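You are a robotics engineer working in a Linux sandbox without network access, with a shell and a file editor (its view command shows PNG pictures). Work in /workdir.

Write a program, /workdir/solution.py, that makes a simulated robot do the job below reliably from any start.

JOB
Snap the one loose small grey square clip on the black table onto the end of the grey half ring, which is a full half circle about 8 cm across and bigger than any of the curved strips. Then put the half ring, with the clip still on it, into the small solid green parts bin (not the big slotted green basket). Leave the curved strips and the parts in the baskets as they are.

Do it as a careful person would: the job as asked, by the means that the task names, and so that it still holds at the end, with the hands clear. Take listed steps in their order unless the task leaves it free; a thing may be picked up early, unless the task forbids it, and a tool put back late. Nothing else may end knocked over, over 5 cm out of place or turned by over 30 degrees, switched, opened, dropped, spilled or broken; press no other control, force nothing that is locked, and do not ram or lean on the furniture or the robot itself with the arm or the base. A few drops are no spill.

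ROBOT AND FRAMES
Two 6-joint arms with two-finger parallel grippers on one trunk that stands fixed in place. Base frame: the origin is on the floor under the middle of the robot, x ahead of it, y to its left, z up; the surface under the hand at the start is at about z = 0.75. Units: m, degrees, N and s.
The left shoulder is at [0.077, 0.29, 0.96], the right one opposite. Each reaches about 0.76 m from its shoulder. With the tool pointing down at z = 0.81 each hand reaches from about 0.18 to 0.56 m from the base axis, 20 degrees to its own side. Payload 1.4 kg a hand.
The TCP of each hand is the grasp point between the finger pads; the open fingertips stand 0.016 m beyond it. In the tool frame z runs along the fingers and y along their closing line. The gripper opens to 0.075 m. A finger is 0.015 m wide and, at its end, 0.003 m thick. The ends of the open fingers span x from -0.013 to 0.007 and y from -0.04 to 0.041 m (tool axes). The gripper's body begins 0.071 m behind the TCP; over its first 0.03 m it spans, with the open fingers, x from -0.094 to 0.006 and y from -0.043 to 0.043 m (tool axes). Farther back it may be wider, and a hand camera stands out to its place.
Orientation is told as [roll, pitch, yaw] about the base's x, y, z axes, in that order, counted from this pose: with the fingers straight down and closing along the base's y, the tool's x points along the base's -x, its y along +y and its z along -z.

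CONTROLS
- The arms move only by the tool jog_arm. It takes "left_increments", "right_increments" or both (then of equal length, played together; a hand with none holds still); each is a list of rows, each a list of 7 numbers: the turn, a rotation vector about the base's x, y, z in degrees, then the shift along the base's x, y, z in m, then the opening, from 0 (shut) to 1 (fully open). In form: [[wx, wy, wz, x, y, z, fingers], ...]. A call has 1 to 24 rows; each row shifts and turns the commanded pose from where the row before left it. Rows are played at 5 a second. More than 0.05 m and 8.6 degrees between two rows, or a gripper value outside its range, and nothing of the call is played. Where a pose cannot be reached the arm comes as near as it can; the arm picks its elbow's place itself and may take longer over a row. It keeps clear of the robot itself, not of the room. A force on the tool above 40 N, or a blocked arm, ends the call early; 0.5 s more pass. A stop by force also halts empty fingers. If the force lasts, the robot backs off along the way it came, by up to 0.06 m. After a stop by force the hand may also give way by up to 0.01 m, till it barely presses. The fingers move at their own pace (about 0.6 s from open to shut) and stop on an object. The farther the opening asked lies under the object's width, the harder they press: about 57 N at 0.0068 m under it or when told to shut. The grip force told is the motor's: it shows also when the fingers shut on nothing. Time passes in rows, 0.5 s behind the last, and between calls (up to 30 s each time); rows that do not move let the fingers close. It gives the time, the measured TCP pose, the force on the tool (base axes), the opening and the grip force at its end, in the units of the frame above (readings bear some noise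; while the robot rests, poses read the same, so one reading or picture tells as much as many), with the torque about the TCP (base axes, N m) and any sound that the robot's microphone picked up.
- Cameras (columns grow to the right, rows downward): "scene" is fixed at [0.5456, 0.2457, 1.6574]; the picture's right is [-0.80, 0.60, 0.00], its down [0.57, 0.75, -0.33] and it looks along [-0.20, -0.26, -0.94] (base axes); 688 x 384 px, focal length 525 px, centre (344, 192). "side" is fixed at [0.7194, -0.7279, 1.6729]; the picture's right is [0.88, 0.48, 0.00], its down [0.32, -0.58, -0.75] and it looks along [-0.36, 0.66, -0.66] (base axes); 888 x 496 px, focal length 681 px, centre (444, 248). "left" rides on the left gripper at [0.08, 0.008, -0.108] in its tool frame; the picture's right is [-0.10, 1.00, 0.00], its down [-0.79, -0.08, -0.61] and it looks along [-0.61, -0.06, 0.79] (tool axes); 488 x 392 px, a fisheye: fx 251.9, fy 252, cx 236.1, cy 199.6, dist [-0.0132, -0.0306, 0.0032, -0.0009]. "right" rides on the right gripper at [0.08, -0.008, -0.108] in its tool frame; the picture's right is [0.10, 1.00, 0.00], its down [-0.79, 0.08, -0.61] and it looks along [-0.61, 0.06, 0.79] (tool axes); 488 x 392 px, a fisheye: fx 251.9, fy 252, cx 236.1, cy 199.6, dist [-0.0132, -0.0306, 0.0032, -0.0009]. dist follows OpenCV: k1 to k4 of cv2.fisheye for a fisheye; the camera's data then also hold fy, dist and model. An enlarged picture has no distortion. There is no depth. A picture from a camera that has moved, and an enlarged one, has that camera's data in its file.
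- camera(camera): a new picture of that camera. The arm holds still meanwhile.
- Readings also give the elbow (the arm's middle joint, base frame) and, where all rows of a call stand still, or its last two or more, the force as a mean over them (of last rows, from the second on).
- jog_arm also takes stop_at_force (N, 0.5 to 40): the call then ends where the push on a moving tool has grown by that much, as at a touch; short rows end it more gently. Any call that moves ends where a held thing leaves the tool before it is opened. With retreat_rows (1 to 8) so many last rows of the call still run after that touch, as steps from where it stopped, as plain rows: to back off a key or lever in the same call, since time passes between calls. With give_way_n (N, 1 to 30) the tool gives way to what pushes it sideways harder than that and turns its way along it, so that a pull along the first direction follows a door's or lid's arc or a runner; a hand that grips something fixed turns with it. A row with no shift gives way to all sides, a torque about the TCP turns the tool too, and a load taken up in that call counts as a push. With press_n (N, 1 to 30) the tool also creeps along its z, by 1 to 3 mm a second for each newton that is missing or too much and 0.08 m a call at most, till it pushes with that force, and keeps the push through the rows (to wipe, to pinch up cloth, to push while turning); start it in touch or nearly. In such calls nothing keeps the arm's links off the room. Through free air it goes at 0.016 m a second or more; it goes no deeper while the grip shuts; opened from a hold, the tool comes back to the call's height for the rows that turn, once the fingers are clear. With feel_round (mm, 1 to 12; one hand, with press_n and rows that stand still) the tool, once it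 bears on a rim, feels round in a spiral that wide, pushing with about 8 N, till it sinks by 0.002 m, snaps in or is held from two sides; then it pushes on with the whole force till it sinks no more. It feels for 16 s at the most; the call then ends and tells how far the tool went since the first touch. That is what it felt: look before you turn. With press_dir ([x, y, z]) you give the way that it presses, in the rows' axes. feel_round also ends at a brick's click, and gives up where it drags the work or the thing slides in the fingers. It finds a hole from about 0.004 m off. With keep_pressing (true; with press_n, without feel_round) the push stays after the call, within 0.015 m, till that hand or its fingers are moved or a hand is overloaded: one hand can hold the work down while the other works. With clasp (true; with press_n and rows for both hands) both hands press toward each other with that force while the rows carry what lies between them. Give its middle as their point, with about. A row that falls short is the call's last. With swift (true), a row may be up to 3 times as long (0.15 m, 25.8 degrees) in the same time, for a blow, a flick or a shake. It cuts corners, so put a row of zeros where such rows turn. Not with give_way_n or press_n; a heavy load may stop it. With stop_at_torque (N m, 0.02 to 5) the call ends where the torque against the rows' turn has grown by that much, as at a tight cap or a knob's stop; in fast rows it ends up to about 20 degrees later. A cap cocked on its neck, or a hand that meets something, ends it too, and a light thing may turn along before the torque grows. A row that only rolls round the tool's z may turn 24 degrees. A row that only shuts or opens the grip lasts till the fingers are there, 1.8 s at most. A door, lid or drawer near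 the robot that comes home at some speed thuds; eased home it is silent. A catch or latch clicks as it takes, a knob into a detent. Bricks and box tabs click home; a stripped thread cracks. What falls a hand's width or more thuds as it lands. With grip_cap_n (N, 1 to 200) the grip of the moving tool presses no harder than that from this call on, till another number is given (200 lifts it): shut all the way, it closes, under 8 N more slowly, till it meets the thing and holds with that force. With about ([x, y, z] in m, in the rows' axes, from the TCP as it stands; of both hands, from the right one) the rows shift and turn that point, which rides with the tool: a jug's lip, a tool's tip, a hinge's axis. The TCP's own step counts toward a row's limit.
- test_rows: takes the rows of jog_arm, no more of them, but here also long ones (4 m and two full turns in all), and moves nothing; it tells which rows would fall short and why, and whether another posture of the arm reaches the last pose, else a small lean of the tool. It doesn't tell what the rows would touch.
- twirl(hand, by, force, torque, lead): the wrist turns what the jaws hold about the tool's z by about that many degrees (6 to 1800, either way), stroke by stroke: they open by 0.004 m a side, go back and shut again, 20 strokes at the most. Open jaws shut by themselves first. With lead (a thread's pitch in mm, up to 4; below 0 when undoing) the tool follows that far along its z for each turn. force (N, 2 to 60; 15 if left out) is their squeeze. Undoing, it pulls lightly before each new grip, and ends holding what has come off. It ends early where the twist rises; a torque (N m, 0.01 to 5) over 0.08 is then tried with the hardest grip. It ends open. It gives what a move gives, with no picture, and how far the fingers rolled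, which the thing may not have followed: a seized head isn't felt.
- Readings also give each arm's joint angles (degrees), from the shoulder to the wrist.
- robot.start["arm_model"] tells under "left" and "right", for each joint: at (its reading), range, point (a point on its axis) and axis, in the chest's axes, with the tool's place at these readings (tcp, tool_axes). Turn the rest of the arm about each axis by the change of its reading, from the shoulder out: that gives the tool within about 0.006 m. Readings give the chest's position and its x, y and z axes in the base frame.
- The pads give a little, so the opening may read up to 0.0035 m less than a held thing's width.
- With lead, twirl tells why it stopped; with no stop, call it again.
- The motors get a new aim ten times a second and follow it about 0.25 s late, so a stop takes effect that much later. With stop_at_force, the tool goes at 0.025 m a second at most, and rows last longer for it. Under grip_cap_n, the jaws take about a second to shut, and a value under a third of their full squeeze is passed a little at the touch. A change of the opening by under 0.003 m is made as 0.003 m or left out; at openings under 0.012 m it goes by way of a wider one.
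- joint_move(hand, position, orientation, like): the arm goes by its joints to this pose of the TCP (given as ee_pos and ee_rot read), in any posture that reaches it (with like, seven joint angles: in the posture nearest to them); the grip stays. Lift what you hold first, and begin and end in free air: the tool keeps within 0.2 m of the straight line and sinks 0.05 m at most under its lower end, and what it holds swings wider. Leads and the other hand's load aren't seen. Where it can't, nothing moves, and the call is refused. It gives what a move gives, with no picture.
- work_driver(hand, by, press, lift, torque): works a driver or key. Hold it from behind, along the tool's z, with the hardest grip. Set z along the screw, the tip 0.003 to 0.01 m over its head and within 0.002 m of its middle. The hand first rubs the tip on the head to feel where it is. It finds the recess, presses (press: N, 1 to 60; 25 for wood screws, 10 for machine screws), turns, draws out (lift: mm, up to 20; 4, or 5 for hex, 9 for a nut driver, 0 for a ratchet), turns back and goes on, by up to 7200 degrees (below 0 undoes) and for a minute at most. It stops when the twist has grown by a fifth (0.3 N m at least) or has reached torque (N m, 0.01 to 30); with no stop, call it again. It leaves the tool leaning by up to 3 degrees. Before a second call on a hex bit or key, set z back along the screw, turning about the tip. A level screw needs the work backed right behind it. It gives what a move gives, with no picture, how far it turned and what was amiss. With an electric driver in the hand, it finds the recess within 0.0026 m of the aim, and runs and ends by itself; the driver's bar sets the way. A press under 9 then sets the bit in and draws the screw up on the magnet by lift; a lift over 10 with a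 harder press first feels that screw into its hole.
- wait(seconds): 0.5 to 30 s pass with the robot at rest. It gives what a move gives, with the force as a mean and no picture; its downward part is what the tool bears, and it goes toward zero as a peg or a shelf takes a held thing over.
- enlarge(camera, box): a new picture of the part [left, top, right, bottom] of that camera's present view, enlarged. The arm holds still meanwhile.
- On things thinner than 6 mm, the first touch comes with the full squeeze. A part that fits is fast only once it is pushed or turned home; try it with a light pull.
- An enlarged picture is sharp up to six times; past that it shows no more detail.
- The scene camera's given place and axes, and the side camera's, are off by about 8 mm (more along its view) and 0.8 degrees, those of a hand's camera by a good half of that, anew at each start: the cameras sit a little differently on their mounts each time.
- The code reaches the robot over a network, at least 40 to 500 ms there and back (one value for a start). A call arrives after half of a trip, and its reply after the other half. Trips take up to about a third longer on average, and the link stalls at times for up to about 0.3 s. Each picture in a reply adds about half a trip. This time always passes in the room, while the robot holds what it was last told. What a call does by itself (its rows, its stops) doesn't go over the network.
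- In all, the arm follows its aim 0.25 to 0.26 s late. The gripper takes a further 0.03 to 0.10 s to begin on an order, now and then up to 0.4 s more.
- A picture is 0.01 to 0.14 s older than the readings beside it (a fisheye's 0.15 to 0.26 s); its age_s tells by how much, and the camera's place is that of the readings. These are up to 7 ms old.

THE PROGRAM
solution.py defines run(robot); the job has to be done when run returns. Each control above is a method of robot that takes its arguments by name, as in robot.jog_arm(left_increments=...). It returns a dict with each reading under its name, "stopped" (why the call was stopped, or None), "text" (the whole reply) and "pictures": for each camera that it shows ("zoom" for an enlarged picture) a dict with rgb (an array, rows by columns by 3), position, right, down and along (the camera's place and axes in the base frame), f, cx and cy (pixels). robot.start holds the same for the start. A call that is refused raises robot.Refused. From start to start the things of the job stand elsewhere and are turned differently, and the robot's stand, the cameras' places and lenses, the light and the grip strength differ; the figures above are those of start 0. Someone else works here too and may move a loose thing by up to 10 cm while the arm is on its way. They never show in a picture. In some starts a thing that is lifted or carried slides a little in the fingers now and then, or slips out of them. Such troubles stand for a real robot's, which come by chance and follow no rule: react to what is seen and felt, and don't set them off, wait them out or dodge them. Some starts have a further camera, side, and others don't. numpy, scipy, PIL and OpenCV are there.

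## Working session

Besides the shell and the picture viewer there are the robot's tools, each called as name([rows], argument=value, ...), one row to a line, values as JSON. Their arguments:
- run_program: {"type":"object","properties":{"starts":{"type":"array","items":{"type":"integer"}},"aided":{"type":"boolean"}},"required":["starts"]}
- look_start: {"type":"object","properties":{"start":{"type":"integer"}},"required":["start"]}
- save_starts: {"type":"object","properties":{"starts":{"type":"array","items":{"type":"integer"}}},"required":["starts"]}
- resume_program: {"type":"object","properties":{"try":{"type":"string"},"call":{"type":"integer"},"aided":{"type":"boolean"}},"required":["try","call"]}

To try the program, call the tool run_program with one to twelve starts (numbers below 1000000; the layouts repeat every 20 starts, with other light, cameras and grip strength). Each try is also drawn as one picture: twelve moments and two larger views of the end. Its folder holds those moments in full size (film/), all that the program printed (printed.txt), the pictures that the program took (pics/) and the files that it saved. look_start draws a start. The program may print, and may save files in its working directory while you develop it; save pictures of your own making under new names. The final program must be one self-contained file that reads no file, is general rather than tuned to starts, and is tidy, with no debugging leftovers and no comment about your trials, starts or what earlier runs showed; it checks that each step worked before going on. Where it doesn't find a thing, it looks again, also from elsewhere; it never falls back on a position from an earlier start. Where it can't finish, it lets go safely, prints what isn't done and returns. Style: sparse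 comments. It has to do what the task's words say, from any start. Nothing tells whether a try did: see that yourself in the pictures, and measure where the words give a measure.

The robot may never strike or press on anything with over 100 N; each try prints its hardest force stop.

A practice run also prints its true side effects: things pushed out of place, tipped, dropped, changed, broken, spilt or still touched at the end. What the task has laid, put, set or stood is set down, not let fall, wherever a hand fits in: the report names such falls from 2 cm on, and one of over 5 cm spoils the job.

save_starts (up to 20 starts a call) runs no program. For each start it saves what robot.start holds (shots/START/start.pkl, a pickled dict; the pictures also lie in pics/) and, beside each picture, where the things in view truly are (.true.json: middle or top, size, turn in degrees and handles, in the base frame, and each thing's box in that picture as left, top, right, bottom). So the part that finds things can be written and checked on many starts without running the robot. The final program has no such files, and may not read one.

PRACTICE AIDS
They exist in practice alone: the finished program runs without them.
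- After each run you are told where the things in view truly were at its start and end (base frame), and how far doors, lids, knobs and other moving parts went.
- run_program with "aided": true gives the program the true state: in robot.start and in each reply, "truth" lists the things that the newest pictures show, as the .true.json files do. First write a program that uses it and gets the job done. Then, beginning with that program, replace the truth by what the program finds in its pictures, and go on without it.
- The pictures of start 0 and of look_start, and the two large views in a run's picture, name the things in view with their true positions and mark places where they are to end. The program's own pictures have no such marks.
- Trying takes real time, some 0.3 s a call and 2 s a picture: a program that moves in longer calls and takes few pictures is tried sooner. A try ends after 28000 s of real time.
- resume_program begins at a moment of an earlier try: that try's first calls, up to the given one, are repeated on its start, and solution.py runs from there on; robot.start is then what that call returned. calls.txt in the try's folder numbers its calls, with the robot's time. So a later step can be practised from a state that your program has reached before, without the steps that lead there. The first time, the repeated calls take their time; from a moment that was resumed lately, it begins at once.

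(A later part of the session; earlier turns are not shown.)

View /workdir/runs/058_start23/film.png

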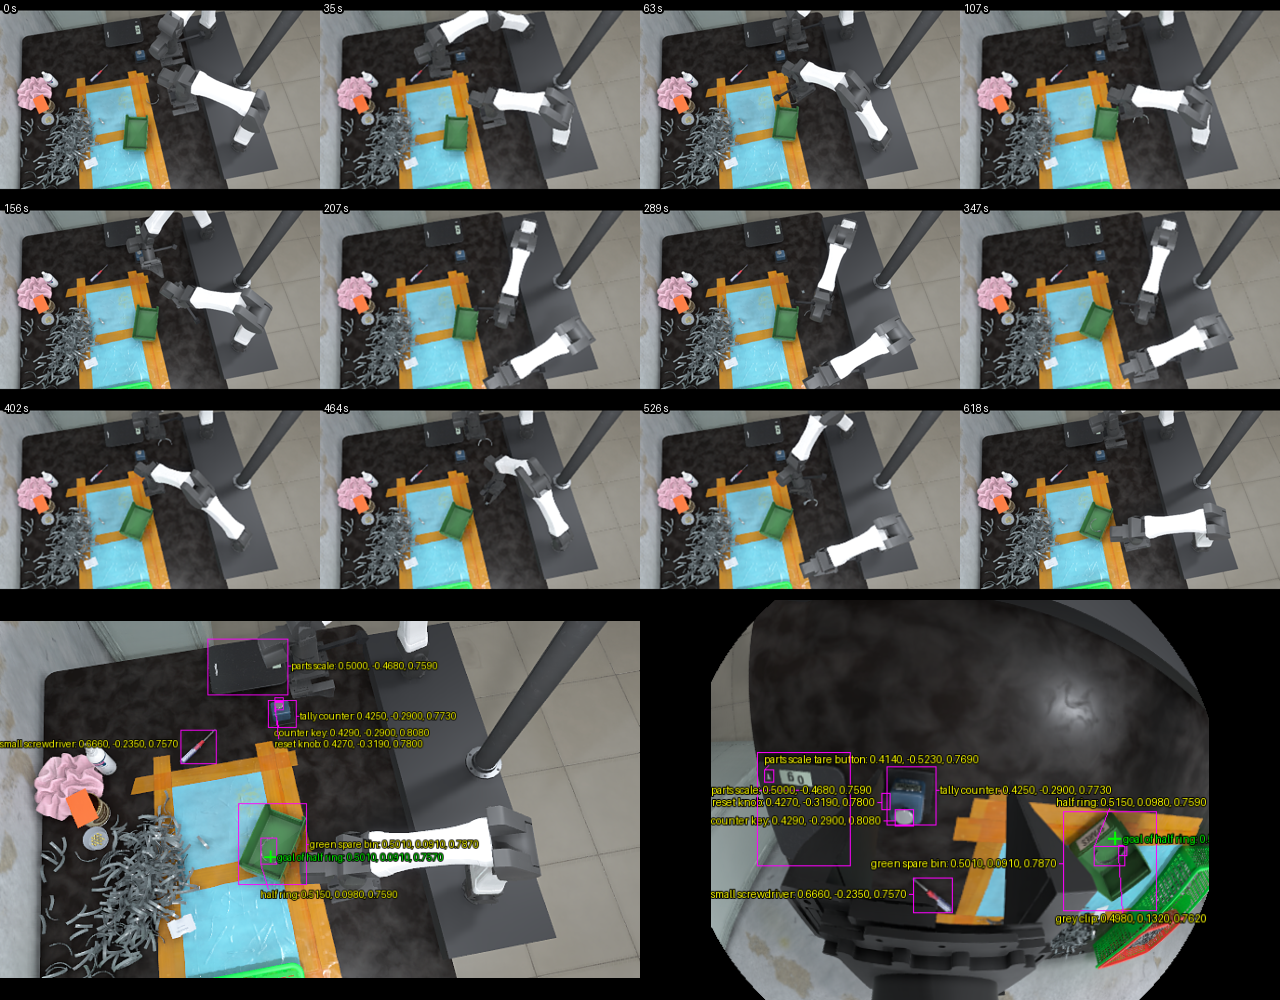

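```bash
cd /workdir; cat dev/p3_arm.py
```

```text
# ---------------------------------------------------------------- the arms

JOINTS = [0, 1, 3, 4, 5, 6]
STIFFNESS = np.array([80, 80, 80, 10, 10, 10.0])
WIDEST = 0.075
FINGERTIP = 0.016
CLEAR = TABLE + 0.1


class Cell:
    """The robot's calls, its latest readings, and whether the clip was last heard to snap on or to pop off."""

    def __init__(self, robot):
        self.robot, self.now = robot, dict(robot.start)
        self.lenses = dict(robot.start['pictures'])
        self.snapped = False
        self.call('wait', seconds=0.5)
        self.arms = {side: Arm(self, side) for side in (1, -1)}

    def call(self, name, **arguments):
        try:
            reply = getattr(self.robot, name)(**arguments)
        except self.robot.Refused as refusal:
            raise Trouble(f'{name} was refused: {refusal}')
        self.now.update(reply)
        for sound in re.findall(r'snap|pop', ' '.join(re.findall(r'heard.*', reply['text']))):
            self.snapped = sound == 'snap'
        dbg_call(name, arguments, reply)  # dbg
        return reply

    def play(self, rows):
        """Play rows of (shift, turn in radians; base axes) for one arm or both. Tells why they stopped."""
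        dbg_clearance(self, rows)  # dbg
        stopped = None
        for i in range(0, max(map(len, rows.values())), 24):
            stopped = self.call('jog_arm', **{
                f'{arm.name}_increments': [[*map(float, np.degrees(m[3:])), *map(float, m[:3]), float(arm.grip)]
                                           for m in moves[i:i + 24]] for arm, moves in rows.items()})['stopped']
            if stopped:
                break
        for arm in self.arms.values():
            # The pads give, so a thin part may still be there when the fingers read shut.
            if arm.part and arm.opening < arm.part.widths[0] and not arm.part.inspect():
                name = arm.part.name
                arm.part_with()
                raise Trouble(f'the {name} slipped out of the fingers')
        return stopped

    def zoom(self, camera, P, margin=0.0):
        """An enlarged picture that shows the points P, given in that camera's frame."""
        lens = self.lenses[camera]
        r = np.maximum(np.linalg.norm(P[:, :2], axis=1), 1e-9)
        angle = np.arctan2(r, P[:, 2])
        bent = angle * np.polyval(np.r_[lens['dist'][::-1], 1], np.minimum(angle, 1.3) ** 2)
        uv = P[:, :2] * (bent / r)[:, None] * lens['f'] + [lens['cx'], lens['cy']]
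        size = np.array(lens['rgb'].shape[1::-1])
        uv = np.clip(uv, 0, size)
        half = np.ptp(uv, axis=0).max() / 2 + margin * lens['f'] / norm(P.mean(0))
        half = min(max(half, size.max() / 12), size.min() / 2)
        middle = np.clip((uv.min(0) + uv.max(0)) / 2, half, size - half)
        corners = np.r_[np.floor(middle - half + 1e-6), np.floor(middle + half)]
        return self.call('enlarge', camera=camera, box=[int(c) for c in corners])['pictures']['zoom']


class Arm:
    """One arm; side is 1 for the left. If it holds a part, holds is that part's pose in the tool frame."""

    def __init__(self, cell, side):
        self.cell, self.side, self.name = cell, side, 'left' if side > 0 else 'right'
        model, chest = cell.robot.start['arm_model'][self.name], np.array(cell.now['chest position'])
        self.rest, self.limits = np.radians(model['at'])[JOINTS], np.radians(model['range'])[JOINTS]
        self.points, self.axes = np.array(model['point'])[JOINTS] + chest, np.array(model['axis'])[JOINTS]
        self.home = frame(axes(*model['tool_axes']), model['tcp'] + chest)
        self.mount = inv(self.pose) @ camera_frame(cell.lenses[self.name])
        self.grip = min(1.0, self.opening / WIDEST)
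        self.part, self.holds, self.sureness = None, None, 0.5

    def read(self, name):
        return self.cell.now[f'{self.name}_{name}']

    @property
    def pose(self):
        return frame(Rotation.from_euler('xyz', self.read('ee_rot'), degrees=True).as_matrix() @ DOWN,
                     self.read('ee_pos'))

    @property
    def opening(self):
        return self.read('opening')

    @property
    def joints(self):
        return np.radians(self.read('joint angles'))[JOINTS]

    def forward(self, q):
        T, points, directions = np.eye(4), [], []
        for point, axis, angle in zip(self.points, self.axes, q - self.rest):
            points.append(apply(T, point))
            directions.append(T[:3, :3] @ axis)
            R = rot(axis * angle)
            T = T @ frame(R, point - R @ point)
        T = T @ self.home
        return T, np.c_[np.cross(directions, T[:3, 3] - points), directions].T

    def inverse(self, T):
        """Joint angles for a tool pose and their least distance from a limit, in degrees (below 0: out of reach)."""
        weights = np.array([1, 1, 1, 0.2, 0.2, 0.2])
        for roll in (0, -100, 100):
            q = np.radians([25, 25, 100, 40, 90, roll])
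            for _ in range(30):
                here, J = self.forward(q)
                e = np.r_[T[:3, 3] - here[:3, 3], rotvec(T[:3, :3] @ here[:3, :3].T)] * weights
                J = J * weights[:, None]
                d = np.linalg.solve(J.T @ J + 1e-5 * np.eye(6), J.T @ e)
                q = q + d * min(1, 0.4 / max(np.abs(d).max(), 1e-9))
                if norm(e) < 1e-4:
                    q = (q + np.pi) % (2 * np.pi) - np.pi
                    margin = np.degrees(min((q - self.limits[:, 0]).min(), (self.limits[:, 1] - q).min()))
                    if margin > -65:
                        return q, margin
                    break
        return q, -180.0

    def margin(self, T, *heights):
        least = 180
        for height in heights or (0,):
            least = min(least, self.inverse(shift(EZ * height) @ T)[1]) if least > 0 else least
        return least

    def extent(self, T):
        """Points of the hand and of what it holds, were the tool at that pose."""
        held = [apply(self.holds, self.part.shape.P[::8])] if self.part else []
        return apply(T, np.vstack([hand_points(self.opening), *held]))

    def raised(self, T, level):
        """The pose, raised as far as it must be to keep all of the hand and its part above a level."""
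        return shift(EZ * max(level - self.extent(T)[:, 2].min(), 0)) @ T

    def outward(self, p, degrees):
        """The turn that makes fingers at p point away from the shoulder by that much."""
        across = np.cross(p - self.points[0], EZ)
        return turn(across / norm(across), degrees)

    def leaned(self, T):
        """The pose, leaning as far as it must to be within reach."""
        poses = [frame(self.outward(T[:3, 3], lean) @ T[:3, :3], T[:3, 3]) for lean in range(0, 46, 5)]
        return next((pose for pose in poses if self.margin(pose) > 6), T)

    def play(self, moves):
        stopped = self.cell.play({self: moves})
        if stopped:
            raise Trouble(f'the {self.name} arm was stopped: {stopped}')

    def jog(self, p=(0, 0, 0), w=(0, 0, 0), pace=0.02, rest=0):
        n = int(max(norm(p) / pace, np.degrees(norm(w)) / 6)) + 1
        self.play([np.r_[p, w] / n] * n + [np.zeros(6)] * rest)

    def miss(self, T):
        return difference(self.pose, T)

    def move(self, T, pace=0.02):
        """Go straight to a pose near by."""
        self.jog(*np.split(self.miss(T), 2), pace)

    def swing(self, T):
        """Go to a pose by turning all joints evenly."""
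        q0, (q1, margin) = self.joints, self.inverse(T)
        if margin < -8:
            raise Trouble(f'a pose is out of the {self.name} arm\'s reach')
        q1 = np.clip(q1, *self.limits.T)
        way = [self.forward(q0 + (q1 - q0) * t)[0] for t in np.linspace(0, 1, 21)]
        steps = np.abs([difference(a, b) for a, b in zip(way, way[1:])])
        n = int(20 * np.linalg.norm(steps / ([0.03] * 3 + [0.13] * 3), axis=1).max()) + 1
        lowest = min(self.extent(pose)[:, 2].min() for pose in (way[0], way[-1]))
        way = [self.raised(self.forward(q0 + (q1 - q0) * t)[0], lowest) for t in np.linspace(0, 1, n + 1)]
        self.play([difference(a, b) for a, b in zip(way, way[1:])])

    def rise(self):
        if self.extent(self.pose)[:, 2].min() < CLEAR - 0.01:
            self.move(self.leaned(self.raised(self.pose, CLEAR + 0.005)))

    def back_off(self):
        self.jog(-0.08 * self.pose[:3, 2], pace=0.012)

    def travel(self, T):
        """Go to a pose by way of a height that clears what stands on the table."""
        miss = self.miss(T)
        if norm(miss[:2]) > 0.04 or norm(miss[3:]) > 0.4:
            self.rise()
            self.swing(self.leaned(self.raised(T, CLEAR)))
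        self.settle(T, 4 * MM, 2)

    def settle(self, T, within=1.2 * MM, times=4):
        for _ in range(times):
            miss = self.miss(T)
            if norm(miss[:3]) < within and norm(miss[3:]) < 12 * within:
                break
            self.move(T)

    def touch_down(self, height, spare):
        """Sink by about that much, and on by up to spare until what is below stops the hand."""
        levels = [self.pose[2, 3]]
        self.jog(-EZ * height, pace=0.004)
        for _ in range(6 + int(spare / 0.0025)):
            levels.append(self.pose[2, 3])
            if levels[0] - levels[-1] > height + spare or len(levels) > 3 and levels[-3] - levels[-1] < 1.2 * MM:
                break
            self.jog(-EZ * 0.0025)
        dbg('touch', height / MM, (levels[0] - np.array(levels[1:])) / MM)  # dbg

    def set_grip(self, opening):
        self.grip = min(1.0, opening / WIDEST)
        self.jog(rest=4)

    def part_with(self):
        if self.part:
            self.part.forget(self, self.pose @ self.holds)
        self.part = self.holds = None

    def let_go(self, opening):
        self.part_with()
        self.set_grip(opening)

    def look(self, P, margin=0.0):
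        """An enlarged view of points given in the tool frame; fits in it are in the tool frame too."""
        return View(self.cell.zoom(self.name, apply(inv(self.mount), P), margin), self.mount)

    def covers(self, P, eye):
        return behind_fingers(P, eye, self.opening)

    def calibrate(self):
        """Find where the camera really sits from the fingers' outline, unless that was seen well before."""
        if self.part or self.sureness > 0.72:
            return
        opening = self.grip * WIDEST
        self.set_grip(0.03)
        fingers = finger_shape(self.opening)
        view = self.look(fingers.P, 0.008)
        ray, which = self.mount[:3, 3] / norm(self.mount[:3, 3]), np.arange(len(fingers.P))
        starts = [view.slide(fingers, frame(turn(ray, roll), ray * depth), which, 0.015, 2)[1]
                  for depth in np.linspace(-0.018, 0.018, 13) for roll in (-1.5, 0, 1.5)]
        score, T = best([refine(view, fingers, T, which, (5, 4, 3, 3, 2, 2, 2)) for T in starts])
        dbg('calibrate', self.name, score, dbg_pose(T))  # dbg
        if score > self.sureness and norm(rotvec(T[:3, :3])) < 0.05:
            self.mount, self.sureness = inv(T) @ self.mount, score
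        self.set_grip(opening)

    def pressing(self, forces, point):
        """Rows that bend the soft joints just so that the hand bears these forces at a point, one by one."""
        q, J = self.joints, self.forward(self.joints)[1]
        lever = point - self.pose[:3, 3]
        way = [self.forward(q + J.T @ np.r_[force, np.cross(lever, force)] / STIFFNESS)[0] for force in forces]
        return [difference(a, b) for a, b in zip(way, way[1:])]
```

```bash
cd /workdir; cat runs/058_start27/log.txt | cut -c1-200 | head -62; ls runs/058_start27/film
```

```text
[3 3] calibrate left 0.637 [ 4.78  6.09 -3.25] mm [ 0.66 -0.47  0.84] deg
[6 8] calibrate right 0.707 [ 3.27 -0.77 -3.06] mm [ 0.15 -0.13 -0.55] deg
[8 11] bin hint [] [array([0.54, 0.21])]
[13 18] calibrate left 0.833 [-0.29  0.08  0.82] mm [-0.51  0.28 -0.84] deg
[16 21] search bin 2 0.762 [532.35 225.13 747.95] mm [ 1.55  1.57 56.78] deg
[16 21] posts 222 0.119 off 0.002
[23 34] calibrate right 0.63 [ 0.13 -0.08 -0.72] mm [-0.32 -0.43 -1.1 ] deg
[26 37] mouth 0.363
[26 37] search clip 1 0.881 [ 425.52 -208.44  755.22] mm [ -1.49  -5.8  178.78] deg
[26 37] posts 99 0.089 off 0.012
[31 49] calibrate right 0.861 [-0.07 -0.04  0.07] mm [ 0.11 -0.12  0.11] deg
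[34 52] clip on -0.385
[34 52] search ring 1 0.918 [413.51 -84.15 754.24] mm [-64.65 -72.    68.08] deg
[34 52] posts 0 1.0 off 0.014
[38 64] sight ring 0.924 [ -8.89  -3.19 -10.1 ] mm [-0.86 -3.65  2.33] deg
[40 67] sight ring 0.81 [-0.47  0.5  -0.21] mm [ 0.2  -0.31  0.19] deg
[43 69] sight ring 0.813 [ 0.22 -0.   -0.37] mm [ 0.29  0.36 -0.11] deg
[47 74] touch 11.594 [10.1 11.4 11.5 11.6]
[48 74] sight ring 0.796 [-0.81  0.71  0.38] mm [-0.05  0.06 -0.12] deg
[48 74] at [-0.01  0.65 -0.03] mm [ 0.27  0.61 -0.15] deg
[52 80] held ring 0.762 [1.17 0.14 2.09] mm [-0.53  1.43  0.69] deg opening 2.5
[53 80] bin hint [array([0.54, 0.21])] [array([0.54, 0.21])]
[60 94] mouth 0.49
[60 94] sight clip 0.827 [2.11 5.79 1.48] mm [-0.16 -0.16  0.3 ] deg
[64 98] mouth 0.582
[64 98] sight clip 0.846 [-0.58  3.59  0.22] mm [ 0.17 -0.24 -0.13] deg
[68 101] mouth 0.61
[68 101] sight clip 0.873 [ 0.3  -0.7   0.24] mm [-0.34  0.04  0.12] deg
[73 107] touch 10.785 [ 8.2  9.2 11.8 12.5 12.7]
[74 107] mouth 0.632
[74 107] sight clip 0.861 [-0.31  1.77 -1.02] mm [-0.12 -0.05 -0.02] deg
[78 112] touch 8.0 [0.7 1.  1.1]
[79 112] mouth 0.635
[79 112] sight clip 0.848 [-0.11  0.3   0.4 ] mm [ 0.06  0.07 -0.04] deg
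[79 112] at [-1.95 -0.15  1.14] mm [-0.41  0.01 -0.09] deg
[83 117] held clip 0.693 [-1.69  0.14  1.07] mm [-0.6  -0.16  0.02] deg opening 13.5
[84 117] bin hint [array([0.54, 0.21])] [array([0.54, 0.21])]
[84 117] meeting 0.08
[89 129] TROUBLE injected: lose ring [0.26 0.03 0.84]
[90 129] held ring 0.16 [-8.85 11.81 -2.96] mm [-28.86 -25.12  -6.34] deg opening 2.4
[90 129] CLEAR ['left'] 3 hands 25@2 (33..25) table 33 bin 152 [array([0.26, 0.03, 0.84])] [array([ 0.26, -0.01,  0.82])]
[92 134] held ring 0.213 [ -4.28  -9.33 -11.97] mm [ 34.01 -22.83 -17.02] deg opening 0.0
[94 140] TROUBLE the ring slipped out of the fingers
[96 142] bin hint [array([0.54, 0.21])] [array([0.55, 0.21])]
[107 160] clip on 0.027
[107 160] search ring 2 0.575 [ 604.17 -163.77  664.12] mm [ 29.29 -75.18  95.12] deg
[108 160] clip on 0.172
[108 160] search ring 2 0.334 [ 674.13 -120.29  739.68] mm [-84.78  86.95 -56.4 ] deg
[114 172] clip on 0.381
[114 172] search ring 2 0.182 [ 604.21 -139.33  756.82] mm [-13.01 127.35 -84.21] deg
[115 172] clip on 0.017
[115 172] search ring 2 0.219 [604.2   74.42 687.64] mm [ -11.24 -115.87 -119.96] deg
[124 185] clip on 0.098
[124 185] search ring 1 0.287 [584.28  87.51 711.61] mm [ -19.41 -102.21 -105.44] deg
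[136 200] clip on 0.013
[136 200] search ring 1 0.281 [564.05 166.26 708.74] mm [ 88.71 -99.01 -40.28] deg
[140 207] clip on 0.457
[140 207] search ring 2 0.182 [ 608.57 -165.71  739.62] mm [  -9.17  128.66 -114.25] deg
[141 207] clip on 0.014
[141 207] search ring 2 0.342 [558.27 179.87 726.64] mm [  22.53 -100.07  -93.31] deg
[147 220] clip on 0.015
[147 220] search ring 1 0.22 [ 601.8  -163.98  731.5 ] mm [  20.11 -120.61  116.8 ] deg
00_0s.png
01_29s.png
02_68s.png
03_99s.png
04_132s.png
05_168s.png
06_243s.png
07_305s.png
08_414s.png
09_442s.png
10_512s.png
11_585s.png
```

```bash
cd /workdir; cat dev/p4_pair.py
```

```text
# ---------------------------------------------------------------- both parts in the hands

WAIT = 9 * MM
PITCH = turn(EY, 2)
POOR = np.array([0.35, 0.55, 0.3, 0.45])


def aim(x):
    """The tip's way in: it rises from the clip's open side, between the walls, to the slatted plate."""
    return np.array([x, 0, 0.5 * (6.18 * MM - x) - 0.9 * MM])


class Pair:
    """Tracks the ring's tip in the clip's frame with both hand cameras."""

    def __init__(self, ring_arm, clip_arm):
        self.ring_arm, self.clip_arm, self.cell = ring_arm, clip_arm, ring_arm.cell
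        self.fix, self.scores = np.eye(4), None

    def read(self):
        return inv(self.clip_arm.pose) @ self.ring_arm.pose

    @property
    def tip(self):
        return inv(self.clip_arm.holds) @ self.fix @ self.read() @ self.ring_arm.holds

    @property
    def clip_axes(self):
        return (self.clip_arm.pose @ self.clip_arm.holds)[:3, :3]

    def hand_for(self, tip):
        """The ring hand's pose that brings the tip there."""
        return self.clip_arm.pose @ inv(self.fix) @ self.clip_arm.holds @ tip @ inv(self.ring_arm.holds)

    def views(self, margin):
        A, B, X = self.clip_arm.holds, self.ring_arm.holds, self.tip
        strip = ring_line(np.linspace(0, LENGTH, 8))[0]
        views = (self.clip_arm.look(np.vstack([apply(A, CLIP.P), apply(A @ X, strip)]), margin),
                 self.ring_arm.look(np.vstack([apply(B, RING.P), apply(B @ inv(X), CLIP.P)]), margin))
        dbg_dump(self, views)  # dbg
        return views

    def cover(self, clip, ring, other):
        """What covers a part in a view where clip and ring have these poses."""
        parts = [(self.clip_arm.covers, clip @ inv(self.clip_arm.holds)),
                 (self.ring_arm.covers, ring @ inv(self.ring_arm.holds)),
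                 (other.hides, clip if other is CLIP else ring)]
        return lambda P, eye: np.any([f(apply(inv(T), P), apply(inv(T), eye)) for f, T in parts], 0)

    def sightings(self, views, A, X, B):
        return [(view, shape, T, view.seen(shape, T, self.cover(clip, ring, other)))
                for view, clip, ring in ((views[0], A, A @ X), (views[1], B @ inv(X), B))
                for shape, T, other in ((CLIP, clip, RING), (RING, ring, CLIP))]

    def refine(self, views, A, X, B, reaches):
        which = [s[3] for s in self.sightings(views, A, X, B)]
        for reach in reaches:
            found = [view.measure(shape, T, w, reach) for view, shape, T, w in
                     zip(np.repeat(views, 2), (CLIP, RING) * 2, (A, A @ X, B @ inv(X), B), which)]
            links = [(A, None, None), (A, A @ X, None), (None, B, B), (None, None, B)]
            J = np.vstack([np.hstack([np.zeros((len(P), 6)) if T is None else jacobian(T, P, g) for T in link])
                           for link, (_, _, P, g) in zip(links, found)])
            ends = np.cumsum([len(f[0]) for f in found])
            J[ends[1]:ends[2], 6:12] *= -1
            d, good = solve(J, np.concatenate([f[0] for f in found]), np.concatenate([f[1] for f in found]),
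                            reach, FREE * 3)
            A, X, B = A @ step(d[:6]), X @ step(d[6:12]), B @ step(d[12:])
        return np.array([g.sum() / max(len(g), 30) for g in np.split(good, ends[:-1])]), A, X, B

    def track(self, views, A, X, B, reach):
        found = [self.refine(views, A, X, B, (5, 4, 3, 2, 2))]
        rows, sums = 1e-3 * np.eye(3), np.zeros(3)
        for (view, shape, T, which), sign in zip(self.sightings(views, A, X, B)[1:3], (1, -1)):
            ring = A @ X if sign > 0 else B
            moved = view.slide(shape, T, which, reach, 2)[1]
            ray = apply(inv(ring), view.T[:3, 3])
            across = np.eye(3) - np.outer(ray, ray) / (ray @ ray)
            rows, sums = rows + across, sums + sign * across @ ring[:3, :3].T @ (moved - T)[:3, 3]
        found.append(self.refine(views, A, X @ shift(np.linalg.solve(rows, sums)), B, (6, 5, 4, 3, 2, 2)))
        scores, A, X, B = self.refine(views, *max(found, key=lambda f: f[0].sum())[1:], (3, 2, 2))
        dbg_pair(self, views, scores, A, X, B)  # dbg
        return scores, A, X, B

    def follow(self):
        return self.track(self.views(0.005), self.clip_arm.holds, self.tip, self.ring_arm.holds, 0.004)

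    def find(self):
        """A sighting from scratch, for when the arms' readings may be far off or a part has slid."""
        for arm in (self.clip_arm, self.ring_arm):
            arm.part.inspect()
        views = self.views(0.015)
        A, X, B = self.clip_arm.holds, self.tip, self.ring_arm.holds
        ring = locate(views[0], RING, [A @ X], 0.025, 9, 0.015, self.cover(A, A @ X, CLIP), 180)[1]
        clip = locate(views[1], CLIP, [B @ inv(X)], 0.03, 9, 0.02, self.cover(B @ inv(X), B, RING), 180)[1]
        return max((self.track(views, A, guess, B, reach) for guess, reach in
                    ((inv(A) @ ring, 0.008), (inv(clip) @ B, 0.008), (X, 0.025))), key=lambda f: f[0].sum())

    def sight(self):
        """Bring the estimate up to date; tells if the pictures bear it out."""
        # Face down, the clip shows the ring's camera too little of itself to judge by.
        counts = np.array([1, 1, self.clip_arm.part.face > 0, 1])
        found = [] if self.scores is None else [self.follow()]
        if not found or (found[0][0] < counts * np.maximum(0.8 * self.scores, POOR)).any():
            found.append(self.find())
        scores, A, X, B = max(found, key=lambda f: f[0].sum())
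        if (scores < counts * POOR).any():
            return False
        self.scores, self.clip_arm.holds, self.ring_arm.holds = scores, A, B
        self.fix = A @ X @ inv(B) @ inv(self.read())
        return True

    def see(self):
        if not self.sight():
            raise Trouble('the ring\'s tip and the clip cannot be made out')
        return self.tip[:3, 3]

    def line_up(self):
        """Bring the tip in front of the mouth."""
        self.ring_arm.part.inspect()
        for place in ([0.032, 0, 0.008], [0.034, 0.004, 0.012], [0.04, -0.004, 0.004]):
            self.ring_arm.settle(self.hand_for(shift(place)))
            if self.sight():
                break
        else:
            raise Trouble('the ring cannot be made out in front of the clip')
        if not (self.ring_arm.part.well_held() and self.clip_arm.part.well_held()):
            raise Trouble('a part has slid too far in the fingers')
        for x in (0.022, 0.014):
            self.ring_arm.settle(self.hand_for(frame(PITCH, aim(x))))
            self.see()

    def stroke(self, change, w=np.zeros(3), length=0.02):
        """Draw back and come in again; long strokes repeat far better than small steps."""
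        arm, C = self.ring_arm, self.clip_axes
        forth = C @ (aim(0) - aim(length))
        back = np.r_[C @ change - forth - np.cross(C @ w, arm.pose[:3, :3] @ arm.holds[:3, 3]), C @ w]
        arm.play([back / 2] * 2 + [np.zeros(6)] + [np.r_[forth / 5, 0, 0, 0]] * 5)
        return self.see()

    def enter(self):
        """Put the tip into the mouth: aim with strokes that end short of it, then make a longer one."""
        aside, unspent, waits = -0.5 * MM * self.ring_arm.side * self.clip_arm.part.face, np.zeros(3), 0
        for _ in range(45):
            error = aim(WAIT) + EY * aside - self.tip[:3, 3]
            w = rotvec(PITCH @ self.tip[:3, :3].T)
            w *= norm(w) > 0.025
            slack = (1 + waits / 4) * np.array([2.0, 0.3, 0.8]) * MM
            if unspent.any():
                self.stroke(unspent)
                unspent = np.zeros(3)
            elif (np.abs(error) > slack).any() or norm(w) > 0.04:
                self.stroke(error * np.where(np.abs(error) > 2 * slack, 0.9, 0.6), 0.8 * w)
                waits += 1
            else:
                onward = aim(0.001) - aim(WAIT)
                x, y, z = self.stroke(onward + 0.5 * error) / MM
                dbg('attempt', x, y, z, 'error', error / MM, 'aside', aside / MM)  # dbg
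                if x < 5 and abs(y) < 0.7 and -1.5 < z < 1:
                    return
                change = np.clip(-0.5 * y * MM, -0.3 * MM, 0.3 * MM)
                aside, unspent, waits = aside + change, EY * change - onward, 0
        raise Trouble('the tip does not go into the clip')

    def slide_home(self):
        """Slide the tip in along the slatted plate; where it butts against the other plate, ease off and lift it."""
        arm, push = self.ring_arm, 2 * MM
        for _ in range(12):
            x, _, z = self.tip[:3, 3]
            if x < -2 * MM or self.cell.snapped:
                return
            if x > 6.5 * MM or push > 0.025:
                break
            C, outside = self.clip_axes, x > 2 * MM
            if outside and (z < -0.3 * MM or push > 9 * MM):
                ahead, lift = -max(push, 0), 2.5 * MM
            else:
                ahead, lift = np.clip(x + 4 * MM, 3 * MM, 6 * MM), 1.5 * MM * outside
            w = -0.7 * C @ rotvec(self.tip[:3, :3]) * (not outside)
            arm.jog(C @ [-ahead, 0, lift] - np.cross(w, arm.pose[:3, :3] @ arm.holds[:3, 3]), w, 0.003)
            push += ahead - max(x - self.see()[0], 0)
            dbg('slide', ahead / MM, lift / MM, 'push', push / MM)  # dbg
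        raise Trouble('the tip sticks in the clip')

    def press(self, forces):
        """Push the parts together along the channel with these forces in turn; below 0 pulls."""
        clip, ring = self.clip_arm.pose @ self.clip_arm.holds, self.ring_arm.pose @ self.ring_arm.holds
        along_ring = (ring @ inv(self.tip))[:3, 0]
        return self.cell.play({
            self.clip_arm: self.clip_arm.pressing(np.outer(forces, clip[:3, 0]), apply(clip, self.tip[:3, 3])),
            self.ring_arm: self.ring_arm.pressing(np.outer(forces, -along_ring), ring[:3, 3])})

    def snap(self):
        """Press harder each time until the catch is heard, then try it with a light pull."""
        self.slide_home()
        for peak in (16, 22, 28, 34, 39):
            rise_and_fall = [0, 2, 4, *np.linspace(6, peak, 6), *np.linspace(peak, 0, 7)[1:]]
            stopped = not self.cell.snapped and self.press(rise_and_fall)
            dbg('press', peak, self.cell.snapped)  # dbg
            if self.cell.snapped:
                self.press([0, -1.5, -3, -3, -3, -1.5, 0])
            if self.cell.snapped:
                return
            if stopped or self.see()[0] > MM:
                raise Trouble('the parts sprang apart')
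        raise Trouble('the catch does not take')

    def part(self):
        """Draw the tip out, which first only eases the soft joints, then take the hands apart."""
        for _ in range(8):
            if not (self.ring_arm.part and self.clip_arm.part) or self.tip[0, 3] > 0.03:
                break
            self.ring_arm.jog(0.02 * self.clip_axes[:, 0], pace=0.005)
        self.ring_arm.back_off()
        self.clip_arm.back_off()
```

```bash
cd /workdir; python3 - <<'P'
from PIL import Image
d='runs/058_start27/film/'
ims=[Image.open(d+n).convert('RGB') for n in ('03_99s.png','04_132s.png','05_168s.png','11_585s.png')]
print(ims[0].size)
w,h=ims[0].size
M=Image.new('RGB',(2*w,2*h))
for i,im in enumerate(ims): M.paste(im,((i%2)*w,(i//2)*h))
M.thumbnail((1280,900)); M.save('/tmp/m27.png')
P
ls runs/058_start27/pics | sed -n 25,60p; sed -n 86,100p runs/058_start27/calls.txt | cut -c1-250
```

```text
(640, 400)
027_zoom.json
027_zoom.png
029_zoom.json
029_zoom.png
030_zoom.json
030_zoom.png
031_scene.json
031_scene.png
036_zoom.json
036_zoom.png
038_zoom.json
038_zoom.png
040_zoom.json
040_zoom.png
045_zoom.json
045_zoom.png
047_zoom.json
047_zoom.png
051_zoom.json
051_zoom.png
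057_zoom.json
057_zoom.png
062_zoom.json
062_zoom.png
063_scene.json
063_scene.png
072_zoom.json
072_zoom.png
076_zoom.json
076_zoom.png
081_zoom.json
081_zoom.png
088_zoom.json
088_zoom.png
094_zoom.json
094_zoom.png
86 123.9 s jog_arm
87 125.2 s jog_arm
88 126.2 s jog_arm
89 129.1 s jog_arm
90 132.2 s jog_arm
91 132.4 s enlarge
92 134.4 s jog_arm
93 134.7 s enlarge
94 137.6 s jog_arm
95 139.7 s jog_arm
96 141.6 s jog_arm
97 141.8 s camera
98 145.2 s jog_arm
99 148.2 s jog_arm
100 149.1 s jog_arm
```

View /tmp/m27.png

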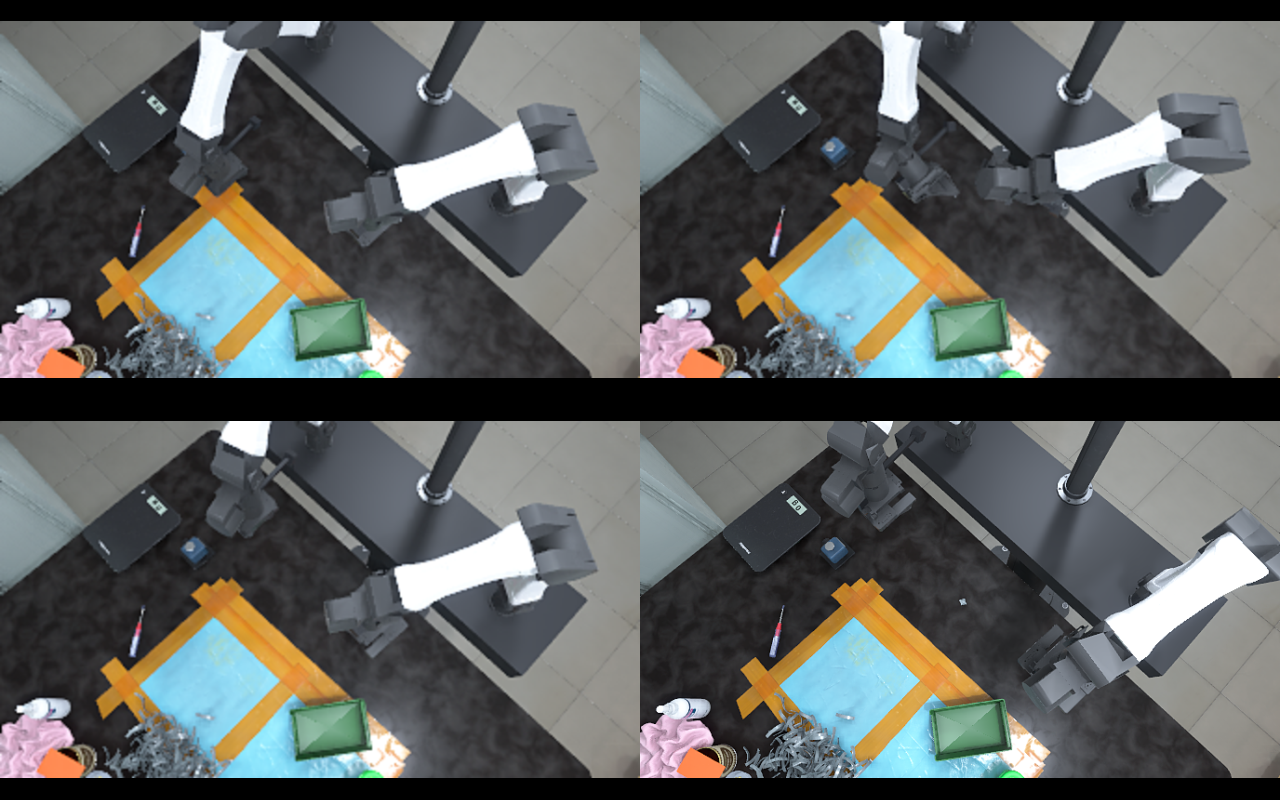

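```bash
cd /workdir; cat dev/ed.py; grep -n "def hand_points" -A22 dev/p1_geom.py; grep -n "^def top\|^def best" -A4 dev/p*.py; grep -n "def dbg_clearance" -A32 dev/dbg.py
```

```text
def sub(path, *pairs):
    path = '/workdir/dev/' + path
    s=open(path).read()
    for a,b in pairs:
        assert s.count(a) == 1, (s.count(a), a)
        s=s.replace(a,b)
    open(path,'w').write(s)
def cut(path, a, b, new):
    path = '/workdir/dev/' + path
    s=open(path).read()
    i=s.index(a); j=s.index(b, i) if b else len(s)
    open(path,'w').write(s[:i]+new+s[j:])
213:def hand_points(opening):
214-    """Points on the fingers, the gripper's body and its camera, in the tool frame."""
215-    knots, levels = [-71, -59, -52, -30, -11, 0, 16], np.linspace(-71, 16, 24)
216-    backs = np.interp(levels, knots, [-94, -85, -57, -35, -21, -14, -8])
217-    widths = np.interp(levels, knots, [30, 30, 26, 17, 9, 7, 3]) + opening / 2 / MM
218-    P = [(x, s * max(y, 43 * (z < -66)), z)
219-         for z, back, y in zip(levels, backs, widths) for x in (back, back / 2, 7) for s in (1, 0, -1)]
220-    return np.array(P + [(105, 25, -90), (105, -25, -90)]) * MM
221-
222-
223-def behind_fingers(P, eye, opening):
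224-    """Which points a hand's fingers cover from the eye, all in that hand's tool frame."""
225-    d = eye - P
226-    d /= np.linalg.norm(d, axis=1, keepdims=True)
227-    P = P + d * np.maximum(-(P * d).sum(1, keepdims=True) - 0.02, 0)
228-    x, y, z = np.moveaxis(P[:, None] + d[:, None] * np.geomspace(4e-4, 0.07, 26)[:, None], 2, 0)
229-    y = np.abs(y) - opening / 2
230-    thick = np.interp(-z, [-0.016, 0.011, 0.06], [0.0036, 0.0083, 0.028])
231-    return ((z < 0.0158) & (x < 0.0075) & (x > -0.0075 - 0.7 * (0.016 - z)) & (y > -2e-4) & (y < thick)).any(1)
232-
233-
234-CLIP, RING, BIN = clip_shape(), ring_shape(), bin_shape()
235-SEATED = shift([5.2 * MM, 0, 0])
dev/p2_fit.py:115:def top(found, n):
dev/p2_fit.py-116-    return sorted(found, key=lambda item: -item[0])[:n]
dev/p2_fit.py-117-
dev/p2_fit.py-118-
dev/p2_fit.py:119:def best(found):
dev/p2_fit.py-120-    return top(found, 1)[0]
dev/p2_fit.py-121-
dev/p2_fit.py-122-
dev/p2_fit.py-123-def locate(view, shape, guesses, reach, degrees, depth, covered=None, tries=60):
82:def dbg_clearance(cell, rows):
83-    from scipy.spatial import cKDTree
84-    T = {a: a.pose for a in cell.arms.values()}; C = {a: dbg_cloud(a) for a in T}; out = []; low = []; near = []
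85-    binw = getattr(DBG.get('job'), 'bin', None)
86-    for k in range(max(map(len, rows.values()))):
87-        for a, m in rows.items(): T[a] = frame(rot(m[k][3:]) @ T[a][:3, :3], T[a][:3, 3] + m[k][:3])
88-        a, b = [apply(T[x], C[x]) for x in T]
89-        out.append(cKDTree(a).query(b)[0].min())
90-        P = np.vstack([apply(T[x], C[x]) for x in rows]); low.append(P[:, 2].min() - TABLE)
91-        near.append(binw.distance(P).min() if binw is not None and binw.where is not None else 1)
92-    move = max(np.abs(np.sum(m, 0)[:3]).max() for m in rows.values())
93-    if move > 0.045 or DBG.get('all'):
94-        if min(out) < 0.04 or min(near) < 0.02 or DBG.get('all'):
95-            dbg('CLEAR', [a.name for a in rows], len(out), 'hands %.0f@%d (%.0f..%.0f)' % (min(out) / MM, np.argmin(out), out[0] / MM, out[-1] / MM), 'table %.0f bin %.0f' % (min(low) / MM, min(near) / MM), [a.pose[:3, 3] for a in rows], [T[a][:3, 3] for a in rows])
```

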